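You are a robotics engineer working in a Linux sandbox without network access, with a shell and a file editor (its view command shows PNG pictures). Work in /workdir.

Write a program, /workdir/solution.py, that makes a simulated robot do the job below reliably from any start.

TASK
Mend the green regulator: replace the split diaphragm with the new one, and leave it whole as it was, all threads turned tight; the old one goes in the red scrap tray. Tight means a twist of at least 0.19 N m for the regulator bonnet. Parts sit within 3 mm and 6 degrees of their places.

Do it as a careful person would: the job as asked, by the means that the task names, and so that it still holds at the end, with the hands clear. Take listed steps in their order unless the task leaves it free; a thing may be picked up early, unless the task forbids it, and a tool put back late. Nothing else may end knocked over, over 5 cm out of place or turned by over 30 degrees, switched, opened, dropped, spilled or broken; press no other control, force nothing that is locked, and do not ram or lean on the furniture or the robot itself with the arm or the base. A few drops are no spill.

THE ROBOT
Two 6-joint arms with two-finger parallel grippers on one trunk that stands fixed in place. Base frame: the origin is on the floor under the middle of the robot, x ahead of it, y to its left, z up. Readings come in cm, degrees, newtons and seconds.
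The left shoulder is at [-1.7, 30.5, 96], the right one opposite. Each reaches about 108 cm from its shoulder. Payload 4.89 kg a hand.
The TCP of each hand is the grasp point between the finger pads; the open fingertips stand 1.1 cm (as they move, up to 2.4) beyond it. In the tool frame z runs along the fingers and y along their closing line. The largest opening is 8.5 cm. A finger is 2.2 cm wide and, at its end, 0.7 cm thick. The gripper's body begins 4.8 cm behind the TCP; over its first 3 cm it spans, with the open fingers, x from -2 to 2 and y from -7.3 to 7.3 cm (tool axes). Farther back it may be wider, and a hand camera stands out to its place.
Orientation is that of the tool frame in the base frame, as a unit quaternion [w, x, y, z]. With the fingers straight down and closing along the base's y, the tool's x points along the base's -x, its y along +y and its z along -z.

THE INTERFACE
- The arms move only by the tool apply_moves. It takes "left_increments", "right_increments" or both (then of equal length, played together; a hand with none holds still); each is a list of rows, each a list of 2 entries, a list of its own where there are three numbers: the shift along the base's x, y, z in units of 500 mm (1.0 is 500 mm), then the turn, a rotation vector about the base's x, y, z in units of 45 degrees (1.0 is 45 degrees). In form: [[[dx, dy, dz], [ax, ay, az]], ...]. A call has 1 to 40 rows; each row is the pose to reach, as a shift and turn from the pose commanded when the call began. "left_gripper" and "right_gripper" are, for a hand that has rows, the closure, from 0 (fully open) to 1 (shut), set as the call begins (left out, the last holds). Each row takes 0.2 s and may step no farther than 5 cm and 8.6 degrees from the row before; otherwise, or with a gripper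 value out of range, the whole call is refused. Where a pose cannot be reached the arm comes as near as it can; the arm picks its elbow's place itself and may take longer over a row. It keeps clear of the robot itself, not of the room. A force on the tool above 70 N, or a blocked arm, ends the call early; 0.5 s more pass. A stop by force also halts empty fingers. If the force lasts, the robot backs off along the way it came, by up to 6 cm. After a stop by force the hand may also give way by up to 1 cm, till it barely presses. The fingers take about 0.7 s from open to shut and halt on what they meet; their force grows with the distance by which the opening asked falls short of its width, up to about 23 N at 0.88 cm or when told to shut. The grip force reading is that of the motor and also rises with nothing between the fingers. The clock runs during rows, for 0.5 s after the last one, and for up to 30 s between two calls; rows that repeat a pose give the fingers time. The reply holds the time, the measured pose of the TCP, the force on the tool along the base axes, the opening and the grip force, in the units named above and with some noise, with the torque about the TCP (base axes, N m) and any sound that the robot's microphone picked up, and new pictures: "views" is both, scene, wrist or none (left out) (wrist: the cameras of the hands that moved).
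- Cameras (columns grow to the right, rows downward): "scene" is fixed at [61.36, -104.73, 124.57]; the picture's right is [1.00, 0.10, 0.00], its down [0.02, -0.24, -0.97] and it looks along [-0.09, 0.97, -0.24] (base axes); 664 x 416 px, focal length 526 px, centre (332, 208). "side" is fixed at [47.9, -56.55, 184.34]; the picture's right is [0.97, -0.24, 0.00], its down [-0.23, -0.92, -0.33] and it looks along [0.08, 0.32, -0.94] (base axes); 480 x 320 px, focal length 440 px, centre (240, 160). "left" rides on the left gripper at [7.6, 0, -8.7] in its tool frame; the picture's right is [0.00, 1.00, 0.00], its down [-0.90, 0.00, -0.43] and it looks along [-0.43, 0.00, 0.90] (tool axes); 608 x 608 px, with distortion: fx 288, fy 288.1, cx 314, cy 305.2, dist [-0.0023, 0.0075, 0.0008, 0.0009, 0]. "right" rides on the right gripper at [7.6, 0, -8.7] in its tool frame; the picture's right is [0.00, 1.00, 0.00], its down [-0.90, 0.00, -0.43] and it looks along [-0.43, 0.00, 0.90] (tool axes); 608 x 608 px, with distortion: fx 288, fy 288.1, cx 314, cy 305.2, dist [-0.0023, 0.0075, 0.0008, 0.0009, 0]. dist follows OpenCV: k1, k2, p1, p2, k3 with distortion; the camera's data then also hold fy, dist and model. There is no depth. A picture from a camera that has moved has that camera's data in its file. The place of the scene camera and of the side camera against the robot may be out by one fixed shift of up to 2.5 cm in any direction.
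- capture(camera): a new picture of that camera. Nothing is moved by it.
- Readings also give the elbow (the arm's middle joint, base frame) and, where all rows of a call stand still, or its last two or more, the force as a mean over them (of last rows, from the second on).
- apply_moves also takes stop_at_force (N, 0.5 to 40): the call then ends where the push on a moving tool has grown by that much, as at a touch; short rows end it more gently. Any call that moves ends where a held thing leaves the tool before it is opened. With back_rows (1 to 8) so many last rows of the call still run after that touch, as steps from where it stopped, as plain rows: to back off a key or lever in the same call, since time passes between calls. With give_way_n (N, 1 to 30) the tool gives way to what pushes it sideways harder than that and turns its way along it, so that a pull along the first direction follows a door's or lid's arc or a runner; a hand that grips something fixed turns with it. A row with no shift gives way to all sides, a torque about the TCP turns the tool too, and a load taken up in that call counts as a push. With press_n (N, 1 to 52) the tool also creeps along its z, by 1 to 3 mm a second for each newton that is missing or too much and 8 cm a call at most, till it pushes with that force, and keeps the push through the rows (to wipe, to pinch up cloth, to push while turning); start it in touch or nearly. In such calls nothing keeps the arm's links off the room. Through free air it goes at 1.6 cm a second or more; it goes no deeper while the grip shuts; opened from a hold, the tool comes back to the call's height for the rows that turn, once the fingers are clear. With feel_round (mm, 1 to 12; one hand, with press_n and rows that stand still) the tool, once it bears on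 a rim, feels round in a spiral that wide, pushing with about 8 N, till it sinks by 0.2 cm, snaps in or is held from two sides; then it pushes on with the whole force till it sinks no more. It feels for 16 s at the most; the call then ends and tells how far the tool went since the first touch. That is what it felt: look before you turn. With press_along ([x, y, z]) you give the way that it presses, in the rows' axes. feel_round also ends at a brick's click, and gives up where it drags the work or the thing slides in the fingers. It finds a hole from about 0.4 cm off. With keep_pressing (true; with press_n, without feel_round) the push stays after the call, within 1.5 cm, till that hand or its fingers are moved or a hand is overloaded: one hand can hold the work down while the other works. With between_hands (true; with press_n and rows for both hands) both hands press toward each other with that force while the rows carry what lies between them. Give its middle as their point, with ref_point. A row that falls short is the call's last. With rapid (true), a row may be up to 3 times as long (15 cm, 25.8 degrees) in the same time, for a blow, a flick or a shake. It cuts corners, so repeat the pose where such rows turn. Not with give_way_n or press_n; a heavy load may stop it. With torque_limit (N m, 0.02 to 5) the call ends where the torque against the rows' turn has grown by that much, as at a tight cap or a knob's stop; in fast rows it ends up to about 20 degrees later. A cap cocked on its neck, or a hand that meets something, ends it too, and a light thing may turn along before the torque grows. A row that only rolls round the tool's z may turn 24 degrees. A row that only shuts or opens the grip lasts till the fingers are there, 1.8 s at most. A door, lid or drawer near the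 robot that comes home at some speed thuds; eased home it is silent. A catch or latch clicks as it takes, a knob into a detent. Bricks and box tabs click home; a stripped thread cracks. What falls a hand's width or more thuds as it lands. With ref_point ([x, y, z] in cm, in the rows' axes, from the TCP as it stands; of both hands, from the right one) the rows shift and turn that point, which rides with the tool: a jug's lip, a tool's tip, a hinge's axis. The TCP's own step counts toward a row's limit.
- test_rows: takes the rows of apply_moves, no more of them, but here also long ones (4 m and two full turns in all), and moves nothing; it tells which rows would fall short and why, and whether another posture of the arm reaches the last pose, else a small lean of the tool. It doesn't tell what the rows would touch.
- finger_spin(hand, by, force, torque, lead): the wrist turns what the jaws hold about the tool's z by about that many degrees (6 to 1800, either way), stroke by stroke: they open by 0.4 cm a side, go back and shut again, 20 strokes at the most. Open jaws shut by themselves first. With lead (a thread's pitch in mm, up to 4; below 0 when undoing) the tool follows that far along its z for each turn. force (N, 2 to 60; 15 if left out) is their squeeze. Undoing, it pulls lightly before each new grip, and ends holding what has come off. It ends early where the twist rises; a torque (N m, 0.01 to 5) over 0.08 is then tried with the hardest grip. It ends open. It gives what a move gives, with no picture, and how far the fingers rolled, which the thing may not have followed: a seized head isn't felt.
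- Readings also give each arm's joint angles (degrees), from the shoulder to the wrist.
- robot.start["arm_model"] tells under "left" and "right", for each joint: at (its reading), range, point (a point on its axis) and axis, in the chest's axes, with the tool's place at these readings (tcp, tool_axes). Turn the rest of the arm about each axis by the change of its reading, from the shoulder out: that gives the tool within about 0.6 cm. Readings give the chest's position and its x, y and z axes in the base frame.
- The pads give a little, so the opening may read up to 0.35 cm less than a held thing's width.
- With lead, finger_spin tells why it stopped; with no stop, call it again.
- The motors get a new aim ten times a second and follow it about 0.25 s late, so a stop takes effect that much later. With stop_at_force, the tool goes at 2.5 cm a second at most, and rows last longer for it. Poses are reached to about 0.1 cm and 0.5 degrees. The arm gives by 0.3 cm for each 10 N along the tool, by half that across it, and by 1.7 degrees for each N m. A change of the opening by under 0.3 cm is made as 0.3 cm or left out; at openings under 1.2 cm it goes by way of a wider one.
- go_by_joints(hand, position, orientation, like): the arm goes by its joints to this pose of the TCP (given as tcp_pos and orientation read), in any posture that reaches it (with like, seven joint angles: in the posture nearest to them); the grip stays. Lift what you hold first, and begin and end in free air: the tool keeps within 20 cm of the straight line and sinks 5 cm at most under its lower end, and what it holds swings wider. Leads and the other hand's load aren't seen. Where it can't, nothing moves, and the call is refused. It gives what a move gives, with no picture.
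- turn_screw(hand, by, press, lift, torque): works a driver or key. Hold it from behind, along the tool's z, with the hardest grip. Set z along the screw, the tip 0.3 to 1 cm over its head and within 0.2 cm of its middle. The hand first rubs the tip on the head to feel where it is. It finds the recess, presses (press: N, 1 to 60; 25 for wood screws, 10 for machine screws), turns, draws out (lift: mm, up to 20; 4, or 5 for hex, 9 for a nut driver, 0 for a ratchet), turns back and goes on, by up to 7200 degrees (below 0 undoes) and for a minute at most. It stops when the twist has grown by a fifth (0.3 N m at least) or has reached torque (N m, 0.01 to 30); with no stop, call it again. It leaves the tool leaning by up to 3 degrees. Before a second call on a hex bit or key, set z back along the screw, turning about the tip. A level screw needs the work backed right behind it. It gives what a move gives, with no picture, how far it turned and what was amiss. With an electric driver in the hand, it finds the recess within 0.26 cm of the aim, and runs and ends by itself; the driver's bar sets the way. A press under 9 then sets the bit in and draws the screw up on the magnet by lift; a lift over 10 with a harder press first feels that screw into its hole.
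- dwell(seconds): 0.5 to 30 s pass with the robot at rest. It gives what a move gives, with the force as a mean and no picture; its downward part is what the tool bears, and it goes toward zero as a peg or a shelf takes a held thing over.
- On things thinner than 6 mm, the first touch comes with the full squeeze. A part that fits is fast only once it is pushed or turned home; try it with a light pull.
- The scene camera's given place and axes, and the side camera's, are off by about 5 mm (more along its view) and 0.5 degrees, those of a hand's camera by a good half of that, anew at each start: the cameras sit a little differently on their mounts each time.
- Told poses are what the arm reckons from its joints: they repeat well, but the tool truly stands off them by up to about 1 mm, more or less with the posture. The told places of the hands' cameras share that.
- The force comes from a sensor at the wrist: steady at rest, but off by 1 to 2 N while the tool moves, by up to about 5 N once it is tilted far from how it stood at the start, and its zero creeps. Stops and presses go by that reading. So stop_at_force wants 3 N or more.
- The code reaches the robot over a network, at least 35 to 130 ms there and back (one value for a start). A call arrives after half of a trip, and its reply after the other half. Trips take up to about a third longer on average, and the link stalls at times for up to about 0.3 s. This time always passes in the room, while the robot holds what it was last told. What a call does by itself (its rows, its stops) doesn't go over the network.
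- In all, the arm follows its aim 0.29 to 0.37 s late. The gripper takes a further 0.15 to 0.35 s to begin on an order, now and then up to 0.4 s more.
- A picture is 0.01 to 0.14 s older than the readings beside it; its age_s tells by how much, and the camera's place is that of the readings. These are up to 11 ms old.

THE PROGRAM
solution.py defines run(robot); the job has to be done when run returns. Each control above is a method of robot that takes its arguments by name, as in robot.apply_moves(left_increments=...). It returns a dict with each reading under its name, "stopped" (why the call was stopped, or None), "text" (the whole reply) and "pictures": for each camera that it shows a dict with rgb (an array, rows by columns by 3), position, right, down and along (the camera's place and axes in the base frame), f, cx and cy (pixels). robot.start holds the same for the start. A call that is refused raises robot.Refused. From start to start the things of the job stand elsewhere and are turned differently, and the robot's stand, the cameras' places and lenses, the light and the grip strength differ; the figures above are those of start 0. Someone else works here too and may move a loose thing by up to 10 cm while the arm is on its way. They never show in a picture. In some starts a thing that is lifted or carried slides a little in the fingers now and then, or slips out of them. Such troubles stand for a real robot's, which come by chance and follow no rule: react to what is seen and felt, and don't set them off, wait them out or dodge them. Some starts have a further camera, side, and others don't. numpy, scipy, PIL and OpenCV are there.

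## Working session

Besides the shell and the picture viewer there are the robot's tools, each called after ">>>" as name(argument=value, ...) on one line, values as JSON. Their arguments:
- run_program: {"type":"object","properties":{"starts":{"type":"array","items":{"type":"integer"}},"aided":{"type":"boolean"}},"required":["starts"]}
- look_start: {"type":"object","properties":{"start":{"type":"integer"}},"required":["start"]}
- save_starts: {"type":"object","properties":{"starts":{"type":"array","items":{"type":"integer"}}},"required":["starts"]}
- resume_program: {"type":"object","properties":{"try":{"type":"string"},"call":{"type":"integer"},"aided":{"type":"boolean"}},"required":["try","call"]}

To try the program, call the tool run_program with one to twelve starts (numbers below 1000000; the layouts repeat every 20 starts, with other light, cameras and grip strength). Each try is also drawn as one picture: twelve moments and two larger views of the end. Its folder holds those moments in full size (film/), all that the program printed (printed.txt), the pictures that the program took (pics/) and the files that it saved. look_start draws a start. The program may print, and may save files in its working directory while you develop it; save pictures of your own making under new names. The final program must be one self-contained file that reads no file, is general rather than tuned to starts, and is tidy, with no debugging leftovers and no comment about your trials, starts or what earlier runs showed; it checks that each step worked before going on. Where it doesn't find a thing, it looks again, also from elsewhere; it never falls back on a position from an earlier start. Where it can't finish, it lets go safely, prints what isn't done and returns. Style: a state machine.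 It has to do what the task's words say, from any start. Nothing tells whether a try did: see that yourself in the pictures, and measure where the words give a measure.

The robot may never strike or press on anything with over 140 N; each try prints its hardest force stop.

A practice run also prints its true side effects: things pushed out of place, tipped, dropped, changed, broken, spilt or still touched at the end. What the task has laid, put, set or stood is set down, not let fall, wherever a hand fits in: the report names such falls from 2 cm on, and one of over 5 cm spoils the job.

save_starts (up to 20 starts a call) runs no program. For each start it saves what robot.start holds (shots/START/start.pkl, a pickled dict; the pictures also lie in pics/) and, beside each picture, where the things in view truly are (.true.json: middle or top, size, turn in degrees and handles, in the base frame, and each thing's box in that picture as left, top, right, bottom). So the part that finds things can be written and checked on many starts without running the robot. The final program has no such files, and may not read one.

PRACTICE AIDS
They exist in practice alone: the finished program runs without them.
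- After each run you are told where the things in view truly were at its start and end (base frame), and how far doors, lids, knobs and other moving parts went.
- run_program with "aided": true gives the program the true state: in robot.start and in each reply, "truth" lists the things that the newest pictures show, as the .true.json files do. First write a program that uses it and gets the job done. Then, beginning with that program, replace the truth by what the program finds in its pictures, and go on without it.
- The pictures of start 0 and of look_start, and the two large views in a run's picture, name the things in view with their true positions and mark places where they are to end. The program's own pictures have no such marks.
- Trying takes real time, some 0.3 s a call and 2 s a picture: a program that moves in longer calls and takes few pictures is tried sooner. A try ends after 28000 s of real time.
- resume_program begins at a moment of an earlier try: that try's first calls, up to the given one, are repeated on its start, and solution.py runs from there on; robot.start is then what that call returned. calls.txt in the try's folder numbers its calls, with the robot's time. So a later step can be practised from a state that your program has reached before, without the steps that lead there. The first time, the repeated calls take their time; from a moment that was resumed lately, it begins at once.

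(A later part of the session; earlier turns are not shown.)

```bash
cd /workdir; cat src/b_vision.py src/c_scene.py
```

```text
# ------------------------------------------------------------------ seeing

# Bounds on log(red / green), log(blue / green) and log brightness, the bench being grey of brightness 1.
COLOURS = {
    'bench': [((-0.08, -0.055, -0.60), (0.07, 0.08, 0.50))],
    'green': [((-2.00, -1.00, -2.00), (-0.27, -0.17, 1.00))],
    'red': [((0.38, -0.60, -2.00), (2.00, 0.15, 1.00))],
    'brass': [((0.04, -2.00, -1.50), (0.45, -0.40, 1.00))],
    'brown': [((0.11, -0.46, -1.20), (0.38, -0.18, 0.30))],
    'black': [((-0.14, -0.14, -2.50), (0.14, 0.14, -0.50))],
    'cream': [((-0.10, -0.22, 0.18), (0.12, 0.10, 2.00))],
    'metal': [((-0.08, -0.24, -0.80), (0.14, -0.04, 2.00)), ((-0.12, -0.24, 0.30), (0.14, 0.12, 2.00))],
    'neutral': [((-0.16, -0.30, -1.00), (0.20, 0.12, 2.00))],
}
COLOUR_FRINGE = (0.06, 0.06, 0.2)


def traits(rgb):
    red, green, blue = np.moveaxis(np.log(rgb + 0.05), -1, 0)
    return red - green, blue - green, (red + green + blue) / 3


def likeness(rgb, colour):
    """From 0 to 1, how well pixels match a named colour."""
    values = traits(rgb)
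    return np.max([np.prod([np.clip(np.minimum(value - low, high - value) / fringe + 0.5, 0, 1)
                            for value, low, high, fringe in zip(values, *bounds, COLOUR_FRINGE)], axis=0)
                   for bounds in COLOURS[colour]], axis=0)


class View:
    """A picture and the camera that took it."""

    def __init__(self, picture, mount_error=(0,) * 6):
        self.picture = picture
        self.rgb = picture['rgb'].astype(np.float32) / 128
        self.size = np.array(self.rgb.shape[1::-1])
        self.hidden = np.zeros(self.rgb.shape[:2], np.uint8)
        self.remount(mount_error)

    def remount(self, error):
        """Correct the told place of the camera by a shift and a turn in its own axes."""
        told = np.column_stack([self.picture[name] for name in ('right', 'down', 'along')])
        self.position = self.picture['position'] + told @ error[:3]
        self.axes = told @ Rotation.from_rotvec(error[3:], degrees=True).as_matrix()

    def depth(self, points):
        return np.maximum((points - self.position) @ self.axes[:, 2], 0.01)

    def project(self, points):
        lens = self.picture
        x, y = np.moveaxis((points - self.position) @ self.axes[:, :2], -1, 0) / self.depth(points)
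        k1, k2, p1, p2, k3 = lens.get('dist', (0,) * 5)
        r2 = np.minimum(x * x + y * y, 4)
        gain = 1 + r2 * (k1 + r2 * (k2 + r2 * k3))
        x, y = x * gain + 2 * p1 * x * y + p2 * (r2 + 2 * x * x), y * gain + 2 * p2 * x * y + p1 * (r2 + 2 * y * y)
        return np.stack([lens['f'] * x + lens['cx'], lens.get('fy', lens['f']) * y + lens['cy']], axis=-1)

    def mask(self, points):
        """The pixels covered by the convex solid that these points span, and a margin."""
        covered, points = np.zeros_like(self.hidden), points[self.depth(points) > 1]
        if len(points):
            hull = cv2.convexHull(np.round(self.project(points)).astype(np.int32))
            cv2.polylines(cv2.fillConvexPoly(covered, hull, 1), [hull], True, 1, 5)
        return covered

    def hide(self, points):
        self.hidden |= self.mask(points)

    def shows(self, pixels):
        inside = np.clip(pixels, 2, self.size - 3)
        column, row = np.moveaxis(np.round(inside).astype(int), -1, 0)
        return (inside == pixels).all(axis=-1) & (self.hidden[row, column] == 0)

    def sample(self, pixels):
        grid = pixels.reshape(len(pixels), -1, 2).astype(np.float32)
        rgb = cv2.remap(self.rgb, grid, None, cv2.INTER_LINEAR, borderMode=cv2.BORDER_REPLICATE)
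        return rgb.reshape(pixels.shape[:-1] + (3,))

    def balance(self, bench_points):
        """Scale the colours so that the bench is grey of brightness 1."""
        pixels = self.project(bench_points)
        rgb = self.sample(pixels)[self.shows(pixels)] + 0.01
        rgb = rgb[rgb.max(axis=1) < 1.5 * rgb.min(axis=1)]
        if len(rgb) >= 20:
            self.rgb /= np.median(rgb / rgb[:, 1:2], axis=0) * np.median(rgb[:, 1])


def mosaic(views, points):
    """Mean colour at a grid of points over the views that show each, and whether any does."""
    total, count = 0.0, 0
    for view in views:
        pixels = view.project(points)
        shown = view.shows(pixels)
        total, count = total + shown[..., None] * view.sample(pixels), count + shown
    return total / np.maximum(count, 1)[..., None], count > 0


def blobs(views, points, colour, radius, count, ignore=None):
    """The points that all views together show best as the middle of a blob of this colour and size.

    What shows on the flat thing spanned by the points `ignore` doesn't count.
    """
    votes = np.zeros(len(points))
    for view in views:
        usable = (view.hidden if ignore is None else view.hidden | view.mask(ignore)) == 0
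        rgb = cv2.blur(view.rgb, (3, 3))
        layers = [likeness(rgb, colour), *(value / fringe for value, fringe in zip(traits(rgb), COLOUR_FRINGE)), 1]
        table = cv2.integral(np.dstack([usable * layer for layer in layers]).astype(float))
        pixels = view.project(points)
        shown = view.shows(pixels)
        pixels, size = pixels[shown], view.picture['f'] * radius / view.depth(points[shown])[:, None]

        def box_sums(scale):
            left, top = np.clip(np.round(pixels - scale * size), 0, view.size).astype(int).T
            right, bottom = np.clip(np.round(pixels + scale * size) + 1, 0, view.size).astype(int).T
            return table[bottom, right] - table[top, right] - table[bottom, left] + table[top, left]

        core, ring = box_sums(0.85), box_sums(1.7) - box_sums(1.15)
        filled = np.clip(core[:, -1] / (1.7 * size[:, 0]) ** 2, 0, 1)
        core, ring = (sums[:, :-1] / np.maximum(sums[:, -1:], 1) for sums in (core, ring))
        contrast = length(core[:, 1:] - ring[:, 1:])
        votes[shown] += filled * (core[:, 0] - 0.7 * ring[:, 0]) * contrast / (contrast + 1)
    found = []
    while len(found) < count and len(votes) and votes.max() > 0.05:
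        found.append(points[votes.argmax()])
        votes[length(points - found[-1]) < 1.5 * radius] = 0
    return found


def outline(view, part, pose):
    """Points along the outline of each piece of a part that its other pieces leave in sight.

    Gives the points, the outward normals in the picture, the pixels that each stands for and its piece.
    """
    hulls = []
    for local in part.piece_points:
        points = pose.place(local)
        pixels = view.project(points)
        order = cv2.convexHull(pixels.astype(np.float32), returnPoints=False)[:, 0]
        points, pixels = points[order], pixels[order]
        sides = np.roll(pixels, -1, axis=0) - pixels
        lengths = np.maximum(length(sides), 1e-6)
        normals = sides[:, ::-1] * (1, -1) / lengths[:, None]
        run = np.concatenate([[0], np.cumsum(lengths)])
        stations = np.linspace(0, run[-1], int(np.clip(run[-1] / 3, 16, 72)), endpoint=False)
        side = np.searchsorted(run, stations, 'right') - 1
        share = ((stations - run[side]) / lengths[side])[:, None]
        samples = points[side] * (1 - share) + np.roll(points, -1, axis=0)[side] * share
        hulls.append((samples, normals[side], stations[1], normals, (normals * pixels).sum(axis=1)))
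    eye = (view.position - pose.foot) @ pose.axis
    result = []
    for i, (samples, normals, spacing, _, _) in enumerate(hulls):
        pixels, clear = view.project(samples), np.ones(len(samples), bool)
        for k, (*_, walls, offsets) in enumerate(hulls):
            in_front = (eye > part.pieces[max(i, k)][1][0][1]) == (k > i)
            if k != i and (in_front or part.pieces[k][0] == part.pieces[i][0]):
                clear &= (pixels @ walls.T - offsets).max(axis=1) > 1.5
        result.append((samples[clear], normals[clear], np.full(clear.sum(), spacing), np.full(clear.sum(), i)))
    return [np.concatenate(column) for column in zip(*result)]


@dataclass
class Edges:
    """What a picture shows along the outline of a part."""
    points: np.ndarray      # on the outline
    normals: np.ndarray     # outward, in the picture
    spans: np.ndarray       # the stretch of the outline that each stands for, in pixels
    offsets: np.ndarray     # of the edge found, in pixels along the normal
    merits: np.ndarray      # from 0 to 1: how sharp that edge is and how right the colour inside it
    in_sight: float         # share of the outline that nothing hides


def find_edges(view, part, pose, reach, scene=None):
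    """Look for the part's edges up to `reach` pixels from where this pose puts them."""
    points, normals, spans, owners = outline(view, part, pose)
    pixels = view.project(points)
    seen = view.shows(pixels)
    if scene is not None and seen.any():
        seen[seen] = scene.in_sight(points[seen], view.position, part)
    if seen.sum() < 6:
        return Edges(np.zeros((0, 3)), np.zeros((0, 2)), *np.zeros((3, 0)), 0.0)
    points, normals, owners, pixels = points[seen], normals[seen], owners[seen], pixels[seen]
    steps = np.arange(-reach - 3, reach + 3.1, 0.5)
    lines = pixels[:, None] + steps[:, None] * normals[:, None]
    along = (normals[:, ::-1] * (1, -1))[:, None]
    rgb = (view.sample(lines - along) + view.sample(lines) + view.sample(lines + along)) / 3
    slope = 2 * length(gaussian_filter1d(rgb, 1.5, axis=1, order=1))
    match = np.zeros(slope.shape)
    for i, (colour, _) in enumerate(part.pieces):
        match[owners == i] = likeness(rgb[owners == i], colour)
    inside = np.maximum(np.roll(match, 3, axis=1), np.roll(match, 6, axis=1))
    crest = (slope >= np.roll(slope, 1, axis=1)) & (slope > np.roll(slope, -1, axis=1))
    merit = inside * np.clip(slope / 0.03 - 0.5, 0, 1) * crest * (np.abs(steps) <= reach) * view.shows(lines)
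    appeal = merit * np.sqrt(slope) * (1 - 0.5 * np.roll(match, -5, axis=1)) * np.exp(-(steps / reach) ** 2)
    rows, best = np.arange(len(points)), np.clip(appeal.argmax(axis=1), 1, len(steps) - 2)
    before, peak, after = (slope[rows, best + k] for k in (-1, 0, 1))
    offsets = steps[best] + np.clip(0.25 * (before - after) / np.minimum(before - 2 * peak + after, -1e-9), -0.5, 0.5)
    return Edges(points, normals, spans[seen], offsets, merit[rows, best], float(seen.mean()))


@dataclass
class Sighting:
    pose: Pose
    score: float            # share of the outline in sight that the pictures bear out
    in_sight: float
    evidence: float         # length of the outline that they bear out, less an allowance for the rest

    @property
    def sure(self):
        """Whether the part counts as seen; one that has fallen over shows a less even outline."""
        return self.score >= 0.6 or self.score >= 0.48 and self.pose.tilt > 30

    @property
    def hidden(self):
        return self.in_sight < 0.4


UNSEEN = Sighting(None, 0.0, 0.0, -np.inf)


def freedom(shifts, turns=()):
    """The ways a pose may vary, each as long as the variation to be expected."""
    return np.array([[*shift, 0, 0, 0] for shift in shifts] + [[0, 0, 0, *np.radians(turn)] for turn in turns])


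SLIDING = freedom(np.diag([1.0, 1.0, 0])[:2])
SWIVELLING = freedom(np.diag([1.0, 1.0, 0])[:2], [25 * UP])
SHIFTING = freedom(np.eye(3))
TUMBLING = freedom(np.eye(3), 25 * np.eye(3))


def fit(views, part, pose, ways, scene=None, reaches=(7, 5, 3, 2)):
    """Move a pose in the given ways till the part's outline lies on the edges in the pictures."""
    spent = np.zeros(len(ways) + 1)
    for reach in reaches:
        pivot, slopes, offsets, merits = pose.at(part.core), [], [], []
        for view in views:
            edges = find_edges(view, part, pose, reach, scene)
            motions = ways[:, None, :3] + np.cross(ways[:, None, 3:], edges.points - pivot)
            flow = (view.project(edges.points + 0.01 * motions) - view.project(edges.points)) / 0.01
            swelling = np.full(len(edges.points), 0.3)      # blur makes a part look a little larger or smaller
            slopes.append(np.column_stack([*(flow * edges.normals).sum(axis=-1), swelling]))
            offsets.append(edges.offsets - 0.3 * spent[-1])
            merits.append(edges.merits)
        slopes, offsets, merits = np.concatenate(slopes), np.concatenate(offsets), np.concatenate(merits)
        if merits.sum() < 4:
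            return Sighting(pose, 0.0, len(merits) and edges.in_sight, -np.inf)
        step = np.zeros(len(spent))
        for tolerance in (reach, reach / 2, reach / 4, reach / 4):
            weights = merits / (1 + ((offsets - slopes @ step) / tolerance) ** 2) * 100 / len(merits)
            step = np.linalg.solve(slopes.T * weights @ slopes + np.eye(len(spent)), slopes.T * weights @ offsets - spent)
        spent += step
        shift, turn = np.split(step[:-1] @ ways, 2)
        axis = Rotation.from_rotvec(turn).apply(pose.axis)
        pose = Pose(pivot + shift - part.core * axis, axis)
    found = [find_edges(view, part, pose, 3, scene) for view in views]
    in_sight = float(np.mean([edges.in_sight for edges in found]))
    agreement = np.concatenate([edges.merits * np.exp(-(edges.offsets / 1.5) ** 2) for edges in found])
    score = float(agreement.mean() * min(in_sight / 0.5, 1)) if in_sight else 0.0
    return Sighting(pose, score, in_sight, (agreement - 0.4) @ np.concatenate([edges.spans for edges in found]))


def best_fit(views, part, guesses, ways, scene=None, possible=lambda pose: True):
    """Fit from several guesses, and go on with the most promising."""
    def ranked(sightings):
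        return sorted((found for found in sightings if possible(found.pose)), key=lambda found: -found.evidence)

    rough = ranked(fit(views, part, guess, ways, scene, reaches=(9, 5)) for guess in guesses)
    fine = ranked(fit(views, part, sighting.pose, ways, scene) for sighting in rough[:4])
    return fine[0] if fine else UNSEEN


def sight_bonnet(views, hints):
    """Fit the bonnet near points at which there is something green."""
    guesses = [Pose(point + rise * UP) for point in hints for rise in (-2, 1, 4)]
    near = [fit(views, BONNET, guess, 2 * SHIFTING, reaches=(24, 16, 10)).pose for guess in guesses]
    return best_fit(views, BONNET, near, SHIFTING)


def slid_pose(view, part, stance, hold):
    """The pose of a held part if the view clearly shows that it has slid in the fingers, else None."""
    x, y, z = stance.axes.T
    as_taken = fit([view], part, stance.carry(hold), freedom([0.02 * x, 0.02 * y, 0.04 * z]), reaches=(3, 2))
    guesses = [stance.shifted(-drop * UP).carry(hold) for drop in (0, 0.4, 0.8, 1.2)]
    slid = best_fit([view], part, guesses, freedom([0.06 * x, 0.02 * y, 0.4 * z], [2 * y]))
    return slid.pose if slid.sure and slid.score > as_taken.score + 0.2 else None


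def nozzle_bearing(views, origin):
    """The way the green nozzle points from the regulator that stands at this origin."""
    for view in views:
        view.hide(origin + REGULATOR_HULL)
    around = np.array([rings([(radius, 7.3)], 360) for radius in (5.2, 5.6, 6.0)])
    rgb, seen = mosaic(views, origin + around)
    green = gaussian_filter1d((likeness(rgb, 'green') * seen).mean(axis=0), 3, mode='wrap')
    return wrapped(float(np.argmax(green - np.maximum(np.roll(green, 12), np.roll(green, -12)))))


def calibrate(views, bonnet_foot):
    """The hand camera's mount error and the bonnet's place, from views of it from several sides.

    The bonnet's height is taken as known.
    """
    unknowns = np.zeros(8)

    def foot_at(values):
        return bonnet_foot + (*values[6:], 0)

    for reach in (12, 8, 5, 3, 2):
        foot = foot_at(unknowns)
        found = [find_edges(view, BONNET, Pose(foot), reach) for view in views]
        targets = [view.project(e.points) + e.offsets[:, None] * e.normals for view, e in zip(views, found)]

        def misfit(values):
            terms = [values[:6] / 0.3]
            for view, edges, target in zip(views, found, targets):
                view.remount(values[:6])
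                errors = view.project(edges.points + foot_at(values) - foot) - target
                terms.append((errors * edges.normals).sum(axis=1) * edges.merits)
            return np.concatenate(terms)

        unknowns = least_squares(misfit, unknowns, loss='cauchy', f_scale=max(reach / 6, 0.4), max_nfev=12).x
        for view in views:
            view.remount(unknowns[:6])
    return unknowns[:6], foot_at(unknowns)


# ------------------------------------------------------------------ the bench and what stands on it

class Scene:
    """What is known of the bench.  Its frame has the regulator's axis at bench level as its
    origin, x along the regulator's nozzle and y towards the back."""

    CELL = 0.4
    BODY_TUBES = ((0, 1.5, 0, 3.2), (0, 2.8, 3.2, 6), (0, 3.2, 6, 8.3), (0, 3.75, 8.3, 8.7), (3.22, 3.75, 8.3, 9.6))
    BODY_BOXES = (((0, 0, 0.3), (5.4, 4.5, 0.3)), ((4.8, 0, 7.3), (1.85, 0.55, 0.55)),
                  ((0, -3.6, 5.1), (1.5, 1.2, 0.5)),
                  *(((x, y, 0.7), (0.6, 0.6, 0.3)) for x in (-4.2, 4.2) for y in (-3.3, 3.3)))
    TRAY_HALF = np.array([7.0, 6.0])
    TRAY_WALL, TRAY_FLOOR, TRAY_RIM = 0.5, 0.4, 3.0
    LEAFLET_HALF_WIDTH, LEAFLET_TOP, LEAFLET_DEPTH, LEAFLET_LEAN = 21.5, 27.0, 20.0, 20.0

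    def __init__(self, origin, angle):
        self.origin, self.axes, self.back = origin, level_axes(angle), wrapped(angle + 90)
        self.grid = self.place(lattice(np.arange(-44, 44, self.CELL), np.arange(-26, 34, self.CELL), [0.0])[:, :, 0])
        self.bench_points = self.place(lattice(np.arange(-25, 25.0), np.arange(-12, 2.0), [0.0]).reshape(-1, 3))
        self.to_edge = None         # for each cell of the grid, how far it lies within the bench top
        self.tray = None            # middle at bench level and axes
        # The middle of the leaflet's foot, its axes and half its width; till it is seen, as near as it can be.
        self.leaflet = self.place((0, 4.5, 0)), self.axes, 40.0
        self.poses = {part: self.seat(part) for part in AS_FOUND}

    def place(self, points):
        return self.origin + np.asarray(points, float) @ self.axes.T

    def seat(self, part):
        return Pose(self.origin + part.seat * UP)

    def socket(self, part):
        """Where a part's foot is set down: the plate's round the diaphragm's stud, the bonnet's atop its thread."""
        centre = self.poses[NEW].foot if part is PLATE else self.origin
        return centre * LEVEL + (self.origin[2] + part.seat + THREAD_LENGTH * (part is BONNET)) * UP

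    # ---- mapping

    def map_bench(self, views):
        """Find the rectangle of the bench top; tell whether it was seen."""
        rgb, seen = mosaic(views, self.grid)
        bare = (likeness(cv2.blur(rgb, (3, 3)), 'bench') > 0.5) & seen
        bare = cv2.morphologyEx(bare.astype(np.uint8), cv2.MORPH_OPEN, np.ones((7, 7), np.uint8))
        _, labels, sizes, _ = cv2.connectedComponentsWithStats(bare)
        bare = (bare > 0) & (sizes[labels, cv2.CC_STAT_AREA] * self.CELL ** 2 > 80)
        if not bare.any():
            return False
        spans = [np.flatnonzero(counts > 0.3 * counts.max()) for counts in (bare.sum(axis=1), bare.sum(axis=0))]
        low, high = np.array([(span[0], span[-1]) for span in spans]).T
        cells = lattice(*map(np.arange, bare.shape))
        self.to_edge = self.CELL * np.minimum(cells - low, high - cells).min(axis=-1)
        self.bench_points = self.grid[::3, ::3][bare[::3, ::3]]
        return True

    def map_leaflet(self, views):
        """Find the white leaflet's foot: the foremost long line behind the regulator at which it gets brighter."""
        rgb, seen = mosaic(views, self.grid)
        brightness = np.log(rgb.mean(axis=-1) + 0.05)
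        step = np.roll(brightness, -1, axis=1) - np.roll(brightness, 1, axis=1)
        onset = (step > 0.12) & (step >= np.roll(step, 1, axis=1)) & (step > np.roll(step, -1, axis=1))
        onset &= np.roll(seen, 1, axis=1) & (np.roll(brightness, -2, axis=1) > 0.1)
        points = self.grid[onset & ((self.grid - self.origin) @ self.axes[:, 1] > 0)]
        line, best = None, -np.inf
        for angle in self.back + np.arange(-30, 30.1, 1.0):
            depths = (points - self.origin) @ heading(angle)
            together = np.abs(depths[:, None] - depths) < self.CELL
            spans = np.minimum(together.sum(axis=1) * self.CELL, 2 * self.LEAFLET_HALF_WIDTH)
            merits = np.where(spans > 20, spans - 3 * depths, -np.inf)
            if merits.max(initial=-np.inf) > best:
                line, best = points[together[merits.argmax()]], merits.max()
        if line is not None:
            along = np.linalg.svd(line - line.mean(axis=0), full_matrices=False)[2][0]
            axes = level_axes(bearing(along * np.sign(along @ self.axes[:, 0])))
            ends = np.percentile((line - line.mean(axis=0)) @ axes[:, 0], (1, 99))
            spare = max(2 * self.LEAFLET_HALF_WIDTH - np.ptp(ends), 0)
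            middle = line.mean(axis=0) + ends.mean() * axes[:, 0] - self.CELL * axes[:, 1]
            self.leaflet = middle, axes, np.ptp(ends) / 2 + spare + 0.5

    def find_tray(self, views):
        """Look for the tray's red rectangle at the height of its rim; tell whether it was seen."""
        rgb, seen = mosaic(views, self.grid + self.TRAY_RIM * UP)
        evidence = ((2 * likeness(rgb, 'red') - 1) * seen).astype(np.float32)
        ticks = np.arange(-28, 29) * self.CELL
        best = 0.55, None
        for angle in np.arange(-90, 90, 3.0):
            beyond = (np.abs(lattice(ticks, ticks) @ level_axes(angle)[:2, :2]) - self.TRAY_HALF).max(axis=-1)
            inside, around = (beyond < 0) & (beyond > -2), (beyond >= 0) & (beyond < 1.6)
            kernel = (inside / inside.sum() - around / around.sum()) / 2
            response, in_sight = (cv2.filter2D(layer, -1, weights, borderType=cv2.BORDER_CONSTANT)
                                  for layer, weights in ((evidence, kernel), (seen.astype(np.float32), np.abs(kernel))))
            response /= np.maximum(in_sight, 0.65)
            if response.max() > best[0]:
                middle = self.grid.reshape(-1, 3)[response.argmax()]
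                best = response.max(), (middle, self.axes @ level_axes(angle))
        self.tray = best[1] or self.tray
        return best[1] is not None

    def hunches(self, views, part):
        """Points over the bench and on the regulator at which the views show something like the part."""
        ticks = np.arange(-4, 4.1, self.CELL)
        on_top = self.place(lattice(ticks, ticks, np.arange(9.0, 14)).reshape(-1, 3))
        points = np.concatenate([self.grid[self.to_edge > -2] + part.core * UP, on_top])
        points = points[self.gap(points, skip=[part]) > 0.1]
        return blobs(views, points, part.colour, part.radius, 4, self.leaflet_face())

    def standing_pose(self, part, point):
        """The part upright under a point: on the bench, in the tray or on its seat."""
        if self.headroom(point[None])[0] > 5:
            return Pose(point * LEVEL + self.seat(part).foot[2] * UP)
        return Pose(point - self.headroom(point[None])[0] * UP)

    def tipped_poses(self, part, point, tilts):
        """The part about a point, tipped this far to all sides; resting on the bench, if that is near."""
        axes = [np.cos(np.radians(tilt)) * UP + np.sin(np.radians(tilt)) * heading(angle)
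                for tilt in tilts for angle in (range(0, 360, 30) if tilt % 180 else [0])]
        poses = [Pose(point - part.core * axis, axis) for axis in axes]
        if self.headroom(point[None])[0] > 5:
            return poses
        return [Pose(pose.foot - self.headroom(pose.place(part.skin)).min() * UP, pose.axis) for pose in poses]

    def make_out(self, views, part, points):
        """How the part lies near one of these points: the plainest of the ways that the views bear out."""
        def is_propped(pose):
            skin = pose.place(part.skin)
            deepest = -3 if part.layer == 0 else -0.4       # a diaphragm may dip into the open body
            return self.headroom(skin).min() > -0.3 and deepest < self.gap(skin, skip=[part]).min() < 0.6

        low = [point for point in points if self.headroom(point[None])[0] <= 5]
        hemmed_in = [point for point in points if self.gap(point[None], skip=[part])[0] < part.radius + 1.5]
        standing = [self.standing_pose(part, point) for point in points]
        lying = [pose for point in low for pose in self.tipped_poses(part, point, part.rests)]
        propped = [pose for point in hemmed_in for pose in self.tipped_poses(part, point, (0, 45, 90, 140, 180))]
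        sightings = [best_fit(views, part, standing, SLIDING, self), best_fit(views, part, lying, SWIVELLING, self),
                     best_fit(views, part, propped, TUMBLING, self, is_propped)]
        enough = 0.85 * max(sighting.evidence for sighting in sightings)
        return next((sighting for sighting in sightings if sighting.evidence > enough), UNSEEN)

    def handier_end(self, part, pose):
        """The spring is alike at both ends: take as its top the one that points up or to the front."""
        if part is SPRING and pose.axis @ (3 * UP - self.axes[:, 1]) < 0:
            return Pose(pose.at(part.height), -pose.axis)
        return pose

    # ---- room

    def gap(self, points, skip=()):
        """Distance of points from all that stands on the bench, but for the parts to skip."""
        local = (points - self.origin) @ self.axes
        gaps = [gap_to_tube(local, *tube) for tube in self.BODY_TUBES]
        gaps += [gap_to_box(local, *box) for box in self.BODY_BOXES]
        gaps += [part.gap(pose, points) for part, pose in self.poses.items() if part not in skip]
        if self.tray:
            wall = np.abs(self.tray_depth(points) - self.TRAY_WALL / 2) - self.TRAY_WALL / 2
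            gaps.append(gap_beyond(wall, local[:, 2] - self.TRAY_RIM))
        middle, axes, half_width = self.leaflet
        along, behind, height = ((points - middle) @ axes).T
        lean = np.radians(self.LEAFLET_LEAN)
        gaps.append(gap_beyond(np.abs(along) - half_width, height * np.sin(lean) - behind * np.cos(lean),
                               height - self.LEAFLET_TOP, behind - self.LEAFLET_DEPTH))
        return np.min(gaps, axis=0)

    def headroom(self, points):
        """Height of points over the bench top, or over the tray's floor."""
        in_tray = self.tray_depth(points) > 0 if self.tray else 0
        return points[:, 2] - self.origin[2] - self.TRAY_FLOOR * in_tray

    def leaflet_face(self):
        """Points over the leaflet's printed face, whose pictures are easily taken for the parts."""
        middle, axes, half_width = self.leaflet
        points = lattice(np.linspace(-half_width, half_width, 25), [0.0], np.linspace(0, self.LEAFLET_TOP, 20))
        points[..., 1] = points[..., 2] * np.tan(np.radians(self.LEAFLET_LEAN))
        return middle + points.reshape(-1, 3) @ axes.T

    def tray_depth(self, points):
        """How far points lie within the tray's outline, seen from above."""
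        middle, axes = self.tray
        return -gap_beyond(*(np.abs((points - middle) @ axes[:, :2]) - self.TRAY_HALF).T)

    def in_sight(self, points, eye, part):
        """Which points of a part nothing else hides from the eye."""
        steps = np.array([0.25, 0.45, 0.65, 0.9, 1.3, 1.8, *np.arange(2.4, 13, 0.7)])
        rays = (eye - points) / length(eye - points)[:, None]
        probes = points[:, None] + steps[:, None] * rays[:, None]
        beneath = [other for other in self.poses if other.layer < part.layer and self.seated(other)]
        gaps = self.gap(probes.reshape(-1, 3), skip=[part, *beneath])
        return (gaps.reshape(len(points), -1) > 0.02 + 0.02 * steps).all(axis=1)

    # ---- where the parts are

    def on_regulator(self, part):
        if part not in self.poses:
            return False
        offset = part.middle(self.poses[part]) - self.origin
        return length(offset[:2]) < 4.5 and offset[2] > 7

    def seated(self, part):
        if part not in self.poses:
            return False
        offset = self.poses[part].foot - self.seat(part).foot
        rise = 0.25 + THREAD_LENGTH * (part is BONNET)
        return length(offset[:2]) < 0.25 and -0.25 < offset[2] < rise and self.poses[part].tilt < 5

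    def in_tray(self, part):
        if part not in self.poses or not self.tray:
            return False
        pose = self.poses[part]
        low = part.bottom(pose) < self.origin[2] + self.TRAY_FLOOR + 0.5
        return low and self.tray_depth(pose.place(part.skin)).min() > 0
```

```bash
cd /workdir; cat src/d_arm.py src/e_plans.py
```

```text
# ------------------------------------------------------------------ moving

class Arm:
    """One arm, moved from stance to stance."""

    TOOL_LENGTH, WRIST_LINK, WRIST_OFFSET, WRIST_RADIUS = 24.2, 10.0, 13.3, 6.5
    LEAST_STRETCH, MOST_STRETCH = 25.0, 79.5
    ROLL = 150              # how far the hand is rolled either way
    ROWS = 24               # in one call, which keeps it under half a turn

    def __init__(self, robot, hand):
        self.robot, self.hand, self.reply = robot, hand, robot.start
        self.side = 1 if hand == 'left' else -1
        self.base = np.add(robot.start['chest position'], robot.start['arm_model'][hand]['point'][0])
        self.grip_width = 0.0       # of what the fingers hold
        self.take_bearings()

    # ---- readings

    def reading(self, name):
        return self.reply[f'{self.hand}_{name}']

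    @property
    def width(self):
        return self.reading('width')

    @property
    def twist(self):
        """The torque that resists a clockwise turn, seen from above."""
        return self.reading('ft_torque')[2]

    @property
    def measured_axes(self):
        return Rotation.from_quat(np.roll(self.reading('orientation'), -1)).as_matrix()

    @property
    def measured(self):
        _, across, along = self.measured_axes.T
        joints = self.reading('joint angles')
        rolled = self.side * (joints[6] - joints[0])
        yaw = rolled + wrapped(bearing(across) - 90 - rolled)
        tilt = np.degrees(np.arctan2(along @ heading(yaw), -along[2]))
        return Stance(np.array(self.reading('tcp_pos'), float), yaw, tilt)

    def take_bearings(self):
        """Go on from where the hand really is."""
        self.stance = self.measured
        self.aim = self.stance.position, self.measured_axes

    # ---- reach

    def facing(self, point):
        """The way the arm's plane points when its wrist is over this point."""
        offset = (point - self.base) * LEVEL
        return bearing(offset) + self.side * np.degrees(np.arcsin(min(self.WRIST_OFFSET / length(offset), 1)))

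    def wrist_joints(self, stance):
        """The middles of the three wrist joints, the one on the forearm last."""
        along = stance.axes[:, 2]
        third = stance.position - self.TOOL_LENGTH * along
        left = heading(self.facing(third) + 90)
        link = np.cross(along, left)
        second = third - self.WRIST_LINK * link / length(link)
        return np.array([third, second, second + self.side * self.WRIST_OFFSET * left])

    def stretch(self, stance):
        return length(self.wrist_joints(stance)[-1] - self.base)

    def reaches(self, stance):
        roll = stance.yaw - self.facing(self.wrist_joints(stance)[0])
        return self.LEAST_STRETCH <= self.stretch(stance) <= self.MOST_STRETCH and abs(roll) <= self.ROLL

    def within_reach(self, stance):
        """The stance, drawn in towards the shoulder as far as need be."""
        inward = heading(bearing(self.base - stance.position))
        for _ in range(100):
            if self.stretch(stance) <= self.MOST_STRETCH:
                break
            stance = stance.shifted(0.5 * inward)
        return stance

    # ---- moves

    def follow(self, stances, **options):
        """Go through the stances; tell whether the hand got to the last without a stop."""
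        for first in range(0, len(stances), self.ROWS):
            batch = stances[first:first + self.ROWS]
            position, axes = self.aim
            rows = [[((stance.position - position) / 50).tolist(),
                     (Rotation.from_matrix(stance.axes @ axes.T).as_rotvec(degrees=True) / 45).tolist()]
                    for stance in batch]
            self.reply = self.robot.apply_moves(**{f'{self.hand}_increments': rows}, **options)
            self.stance = batch[-1]
            self.aim = self.stance.position, self.stance.axes
            halted = self.reply['stopped'] or length(self.measured.position - self.stance.position) > 0.8
            if halted or 'press_n' in options:
                self.take_bearings()
            if self.grip_width and (self.width < self.grip_width - 0.5 or 'left the tool' in str(self.reply['stopped'])):
                raise Dropped
            if halted:
                return False
        return True

    def move(self, goal, step=3.5, **options):
        return self.follow(self.stance.way_to(goal, step), **options)

    def creep(self, goal, step=0.5, force=4):
        """Move slowly and stop at a touch; tell whether the way was free."""
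        return self.move(goal, step, stop_at_force=force)

    def settle(self, goal):
        """Move to the goal and take up the play of the joints."""
        self.move(goal, 1.0)
        for _ in range(4):
            error = self.measured.position - goal.position
            if length(error * (1, 1, 0.5)) < 0.05:
                break
            self.aim = goal.position + 0.7 * error, goal.axes
            self.follow([goal])

    def screw(self, angle, rate=7.0, **options):
        """Turn anticlockwise about the vertical, following the bonnet's thread."""
        goal = replace(self.stance.shifted(THREAD_PITCH * angle / 360 * UP), yaw=self.stance.yaw + angle)
        return self.follow(self.stance.way_to(goal, turn=rate), **options)

    def set_fingers(self, opening):
        self.grip_width = 0.0
        closure = float(np.clip(1 - opening / FULL_OPENING, 0, 1))
        self.follow([self.stance] * 3, **{f'{self.hand}_gripper': closure})

    def open(self, opening):
        if self.grip_width or abs(self.width - opening) > 0.3:
            self.set_fingers(opening)
        if self.width < opening - 0.6:
            raise Trouble('the fingers do not open')

    def shut_on(self, width):
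        """Grip; tell whether what the fingers met is this wide."""
        self.set_fingers(0)
        if abs(self.width - width) < 0.3:
            self.grip_width = self.width
        return self.grip_width > 0

    def withdraw(self):
        """Rise and draw the hand back to its shoulder."""
        high = self.within_reach(self.stance.at_height(max(self.stance.position[2], OVERVIEW_HEIGHT)))
        outward = heading(bearing(high.position - self.base))
        self.follow(path(self.stance, high, Stance(self.base + 29 * outward + 32 * UP, 0)))

    def view(self, picture, mount_error=(0,) * 6):
        """The view of this hand's camera, with the fingers masked out."""
        view, stance = View(picture, mount_error), self.measured
        for block in finger_blocks(self.width):
            view.hide(stance.place(block))
        return view


# ------------------------------------------------------------------ planning

def cheapest(options, extra_cost):
    """Of (cost, option) pairs, the option that costs least once its extra cost is added, or None."""
    best, least = None, np.inf
    for cost, option in sorted(options, key=lambda pair: pair[0]):
        if cost >= least:
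            break
        cost += extra_cost(option)
        if cost < least:
            best, least = option, cost
    return best


def crowding(gap, wanted):
    """The cost of having less room than is wanted."""
    return np.where(gap > 0.1, np.maximum(wanted / np.maximum(gap, 0.1) - 1, 0), np.inf)


@dataclass(frozen=True, eq=False)
class Plan:
    """A stance at which to take or leave a part."""
    stance: Stance
    width: float        # of the part between the fingers
    play: float         # how much wider the fingers open

    @property
    def opening(self):
        return min(self.width + self.play, FULL_OPENING)


class Planner:
    """Chooses grasps, places and ways that keep the hand and its load clear of the scene."""

    TURNS = range(-180, 181, 15)            # of the hand, from looking towards the back
    LEAST_TILT, MOST_TILT = -60, 40
    PLAYS = ((0.0, 1.6), (0.6, 0.9))        # (cost, play)
    # (cost, share of the full depth that the fingers go down, how far they stand off the part's middle)
    BITES = ((0.0, 1, 0), (1.6, 0.6, 0), (3.2, 0.2, 0), (2.8, 1, 0.55), (2.8, 1, -0.55))
    MARGIN, LOADED_MARGIN = 2.5, 1.4
    CRUISING_HEIGHT = 5.5                   # clears any of the loose parts

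    def __init__(self, arm, scene):
        self.arm, self.scene = arm, scene

    def clearance(self, stances, shape, skip=()):
        """For each stance, how far the wrist and these points of the tool's frame stay from everything."""
        joints = np.array([self.arm.wrist_joints(stance) for stance in stances])
        points = np.array([stance.place(shape) for stance in stances])
        joint_gaps, gaps = (self.scene.gap(group.reshape(-1, 3), skip).reshape(len(stances), -1).min(axis=1)
                            for group in (joints, points))
        return np.minimum(gaps, joint_gaps - self.arm.WRIST_RADIUS)

    def access_cost(self, plan, part):
        """How tight it is for the open hand to come to a part, or to leave it."""
        stances = [plan.stance.backed(distance) for distance in (0, 1, 2, 3.5, 6, 9)]
        shape = hand_points(plan.opening)
        if not all(map(self.arm.reaches, stances[:4])) or self.scene.headroom(plan.stance.place(shape)).min() < 0.15:
            return np.inf
        return crowding(self.clearance(stances, shape, skip=[part]).min(), 1.3)

    def approaches(self, pose):
        """(cost, yaw, tilt) for the hand to take a part: best along its axis, else so that the wrist can right it."""
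        yaws = [self.scene.back + turn for turn in self.TURNS]
        if 5 < pose.tilt < 175:
            yaws += [bearing(pose.axis) + 180 * half_turns for half_turns in range(-2, 3)]
        for yaw in yaws:
            ahead, aside, up = pose.axis @ level_axes(yaw)
            lean, skew = np.degrees(np.arctan2(ahead, up)), np.degrees(np.arcsin(abs(aside)))
            tilts = {*range(self.LEAST_TILT, self.MOST_TILT + 1, 10), np.clip(-lean, self.LEAST_TILT, self.MOST_TILT)}
            for tilt in tilts if skew < 16 else ():
                righted = tilt + lean
                left_over = abs(righted - np.clip(righted, self.LEAST_TILT + 5, self.MOST_TILT - 5))
                cost = (skew + left_over) / 6 + 2 * (abs(righted) > 4) + (tilt / 50) ** 2 + (righted / 150) ** 2
                yield cost + abs(yaw - self.scene.back) / 300, yaw, tilt

    def grasp(self, part, failed_yaws):
        """A plan to take a part, if there is one."""
        pose, options = self.scene.poses[part], []
        zones = part.zones if pose.tilt > 100 else part.zones[:1]
        for (cost, yaw, tilt), zone in product(self.approaches(pose), zones):
            cost += zones.index(zone) + sum(abs(wrapped(yaw - other)) < 40 for other in failed_yaws) / 2
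            centred = Stance(pose.at(zone.height), yaw, tilt).backed(fingertip(zone.width))
            for (narrowness, play), (shallowness, bite, aside) in product(self.PLAYS, self.BITES):
                stance = centred.shifted(centred.axes @ (aside, 0, bite * zone.depth))
                options.append((cost + narrowness + shallowness, Plan(stance, zone.width, play)))
        solid, girdle = pose.place(part.solid), pose.place(part.skin * (1, 1, 0.5) + part.height / 2 * UP)

        def extra_cost(plan):
            if not slides_between_fingers((solid - plan.stance.position) @ plan.stance.axes, plan.width):
                return np.inf
            hidden = 1 - self.scene.in_sight(girdle, plan.stance.place(CAMERA), part).mean()
            return self.access_cost(plan, part) + 2 * hidden

        return cheapest(options, extra_cost)

    def release(self, part, hold, places):
        """A plan to stand a held part, as upright as may be, on one of the (cost, point) places."""
        upright, options = np.degrees(np.arctan2(-hold.axis[0], -hold.axis[2])), []
        nearest = np.clip(upright, self.LEAST_TILT, self.MOST_TILT)
        for turn, lean in product(self.TURNS[::2], (0, -10, 10, -20, 20)):
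            stance = Stance(np.zeros(3), self.scene.back + turn, nearest + lean)
            pose = stance.carry(hold)
            underside = pose.foot * LEVEL + part.bottom(pose) * UP
            cost = abs(turn) / 300 + abs(stance.tilt - upright) / 4
            options += [(cost + place_cost + narrowness, Plan(stance.shifted(point - underside), self.arm.grip_width, play))
                        for (place_cost, point), (narrowness, play) in product(places, self.PLAYS)]

        def extra_cost(plan):
            cost, pose = self.access_cost(plan, part), plan.stance.carry(hold)
            return cost + self.righting_cost(plan, part, pose) if np.isfinite(cost) and pose.tilt > part.topple else cost

        return cheapest(options, extra_cost)

    def righting_cost(self, plan, part, pose):
        """How tight it will be to take a part up again, from the side of its top, once it has fallen over."""
        stances = [Stance(pose.at(part.core), bearing(pose.axis) + 180 * half_turns,
                          self.MOST_TILT if half_turns % 2 else self.LEAST_TILT + 10).backed(fingertip(0) + 1)
                   for half_turns in range(-2, 3)]
        return min(8, *(self.access_cost(replace(plan, stance=stance), part) for stance in stances))

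    def parking_places(self, part, elbow_room):
        """Free places on the bench, each with its cost: best near the regulator and far from the edges."""
        scene = self.scene
        points, to_edge = scene.grid[::5, ::5].reshape(-1, 3), scene.to_edge[::5, ::5].ravel()
        room = np.min([scene.gap(points + height * UP, skip=[part]) for height in (0.2, 3, 7)], axis=0) - part.radius
        wanted = 20 if part is BONNET else 12
        costs = (2 * crowding(room, elbow_room) + crowding(to_edge - part.radius - 1.5, 7)
                 + 0.03 * np.abs(length(points - scene.origin) - wanted))
        costs[(scene.tray_depth(points) > 0) | (length((points - self.arm.base) * LEVEL) > 77)] = np.inf
        return [(costs[i], points[i]) for i in np.argsort(costs)[:30] if np.isfinite(costs[i])]

    def tray_places(self, part):
        """Places on the tray's floor, each with its cost: best in the middle."""
        middle, axes = self.scene.tray
        points = middle + lattice(np.arange(-3, 4.0), np.arange(-3, 4.0), [self.scene.TRAY_FLOOR]).reshape(-1, 3) @ axes.T
        costs = crowding(self.scene.tray_depth(points) - self.scene.TRAY_WALL - part.radius - 0.4, 2)
        return [(cost + 0.02 * length(point - middle), point) for cost, point in zip(costs, points) if np.isfinite(cost)]

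    def lookout(self, point, yaw, height):
        """A stance with room round it from which the camera sees a point, near this yaw and at least this high."""
        options = [(rise / 4 + abs(turn) / 40, self.arm.within_reach(Stance(point, yaw + turn).at_height(height + rise)))
                   for rise, turn in product(range(0, 26, 2), (0, -20, 20, -50, 50, -90, 90))]
        shape = hand_points(FULL_OPENING)
        stance = cheapest(options, lambda stance: crowding(self.clearance([stance], shape)[0], self.MARGIN)
                          if self.arm.reaches(stance) else np.inf)
        if stance is None:
            raise Trouble('there is no room for the hand')
        return stance

    def skim(self, track, shape, skip, margin):
        """The stances of a track, each raised till it and its neighbours have this margin."""
        heights = np.array([stance.position[2] for stance in track])
        heights += np.maximum(self.CRUISING_HEIGHT - np.array([self.scene.headroom(stance.place(shape)).min()
                                                               for stance in track]), 0)
        tight = np.arange(len(track))
        while len(tight):
            stances = [self.arm.within_reach(track[i].at_height(heights[i])) for i in tight]
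            lack = margin - self.clearance(stances, shape, skip)
            heights[tight] += np.where(lack > 0, np.maximum(lack, 0.5), 0)
            tight = tight[(lack > 0) & (heights[tight] < self.scene.origin[2] + 35)]
        return [self.arm.within_reach(stance.at_height(height))
                for stance, height in zip(track, maximum_filter1d(heights, 3))]

    def route(self, goal, shape, load=None):
        """The corners of a clear way to the goal, and its least clearance.

        A load is carried low, so that it would not fall far.
        """
        start, skip, margin = self.arm.stance, [load], self.LOADED_MARGIN if load else self.MARGIN
        ends = [stance.at_height((min if load else max)(start.position[2], goal.position[2])) for stance in (start, goal)]
        midway = Stance((ends[0].position + ends[1].position) / 2, (start.yaw + goal.yaw) / 2, (start.tilt + goal.tilt) / 2)
        options = []
        for detour in (0, 10):
            track = ends[:1] + path(ends[0], midway.shifted(-detour * heading(self.scene.back)), ends[1], step=2)
            corners = self.skim(track, shape, skip, margin) + [goal]
            gaps = self.clearance(path(start, *corners, step=2), shape, skip)
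            cost = (np.maximum(margin - gaps, 0) ** 2).sum() + (max(corner.position[2] for corner in corners) + detour) / 10
            options.append((cost, corners, gaps.min()))
        return min(options, key=lambda option: option[0])[1:]
```

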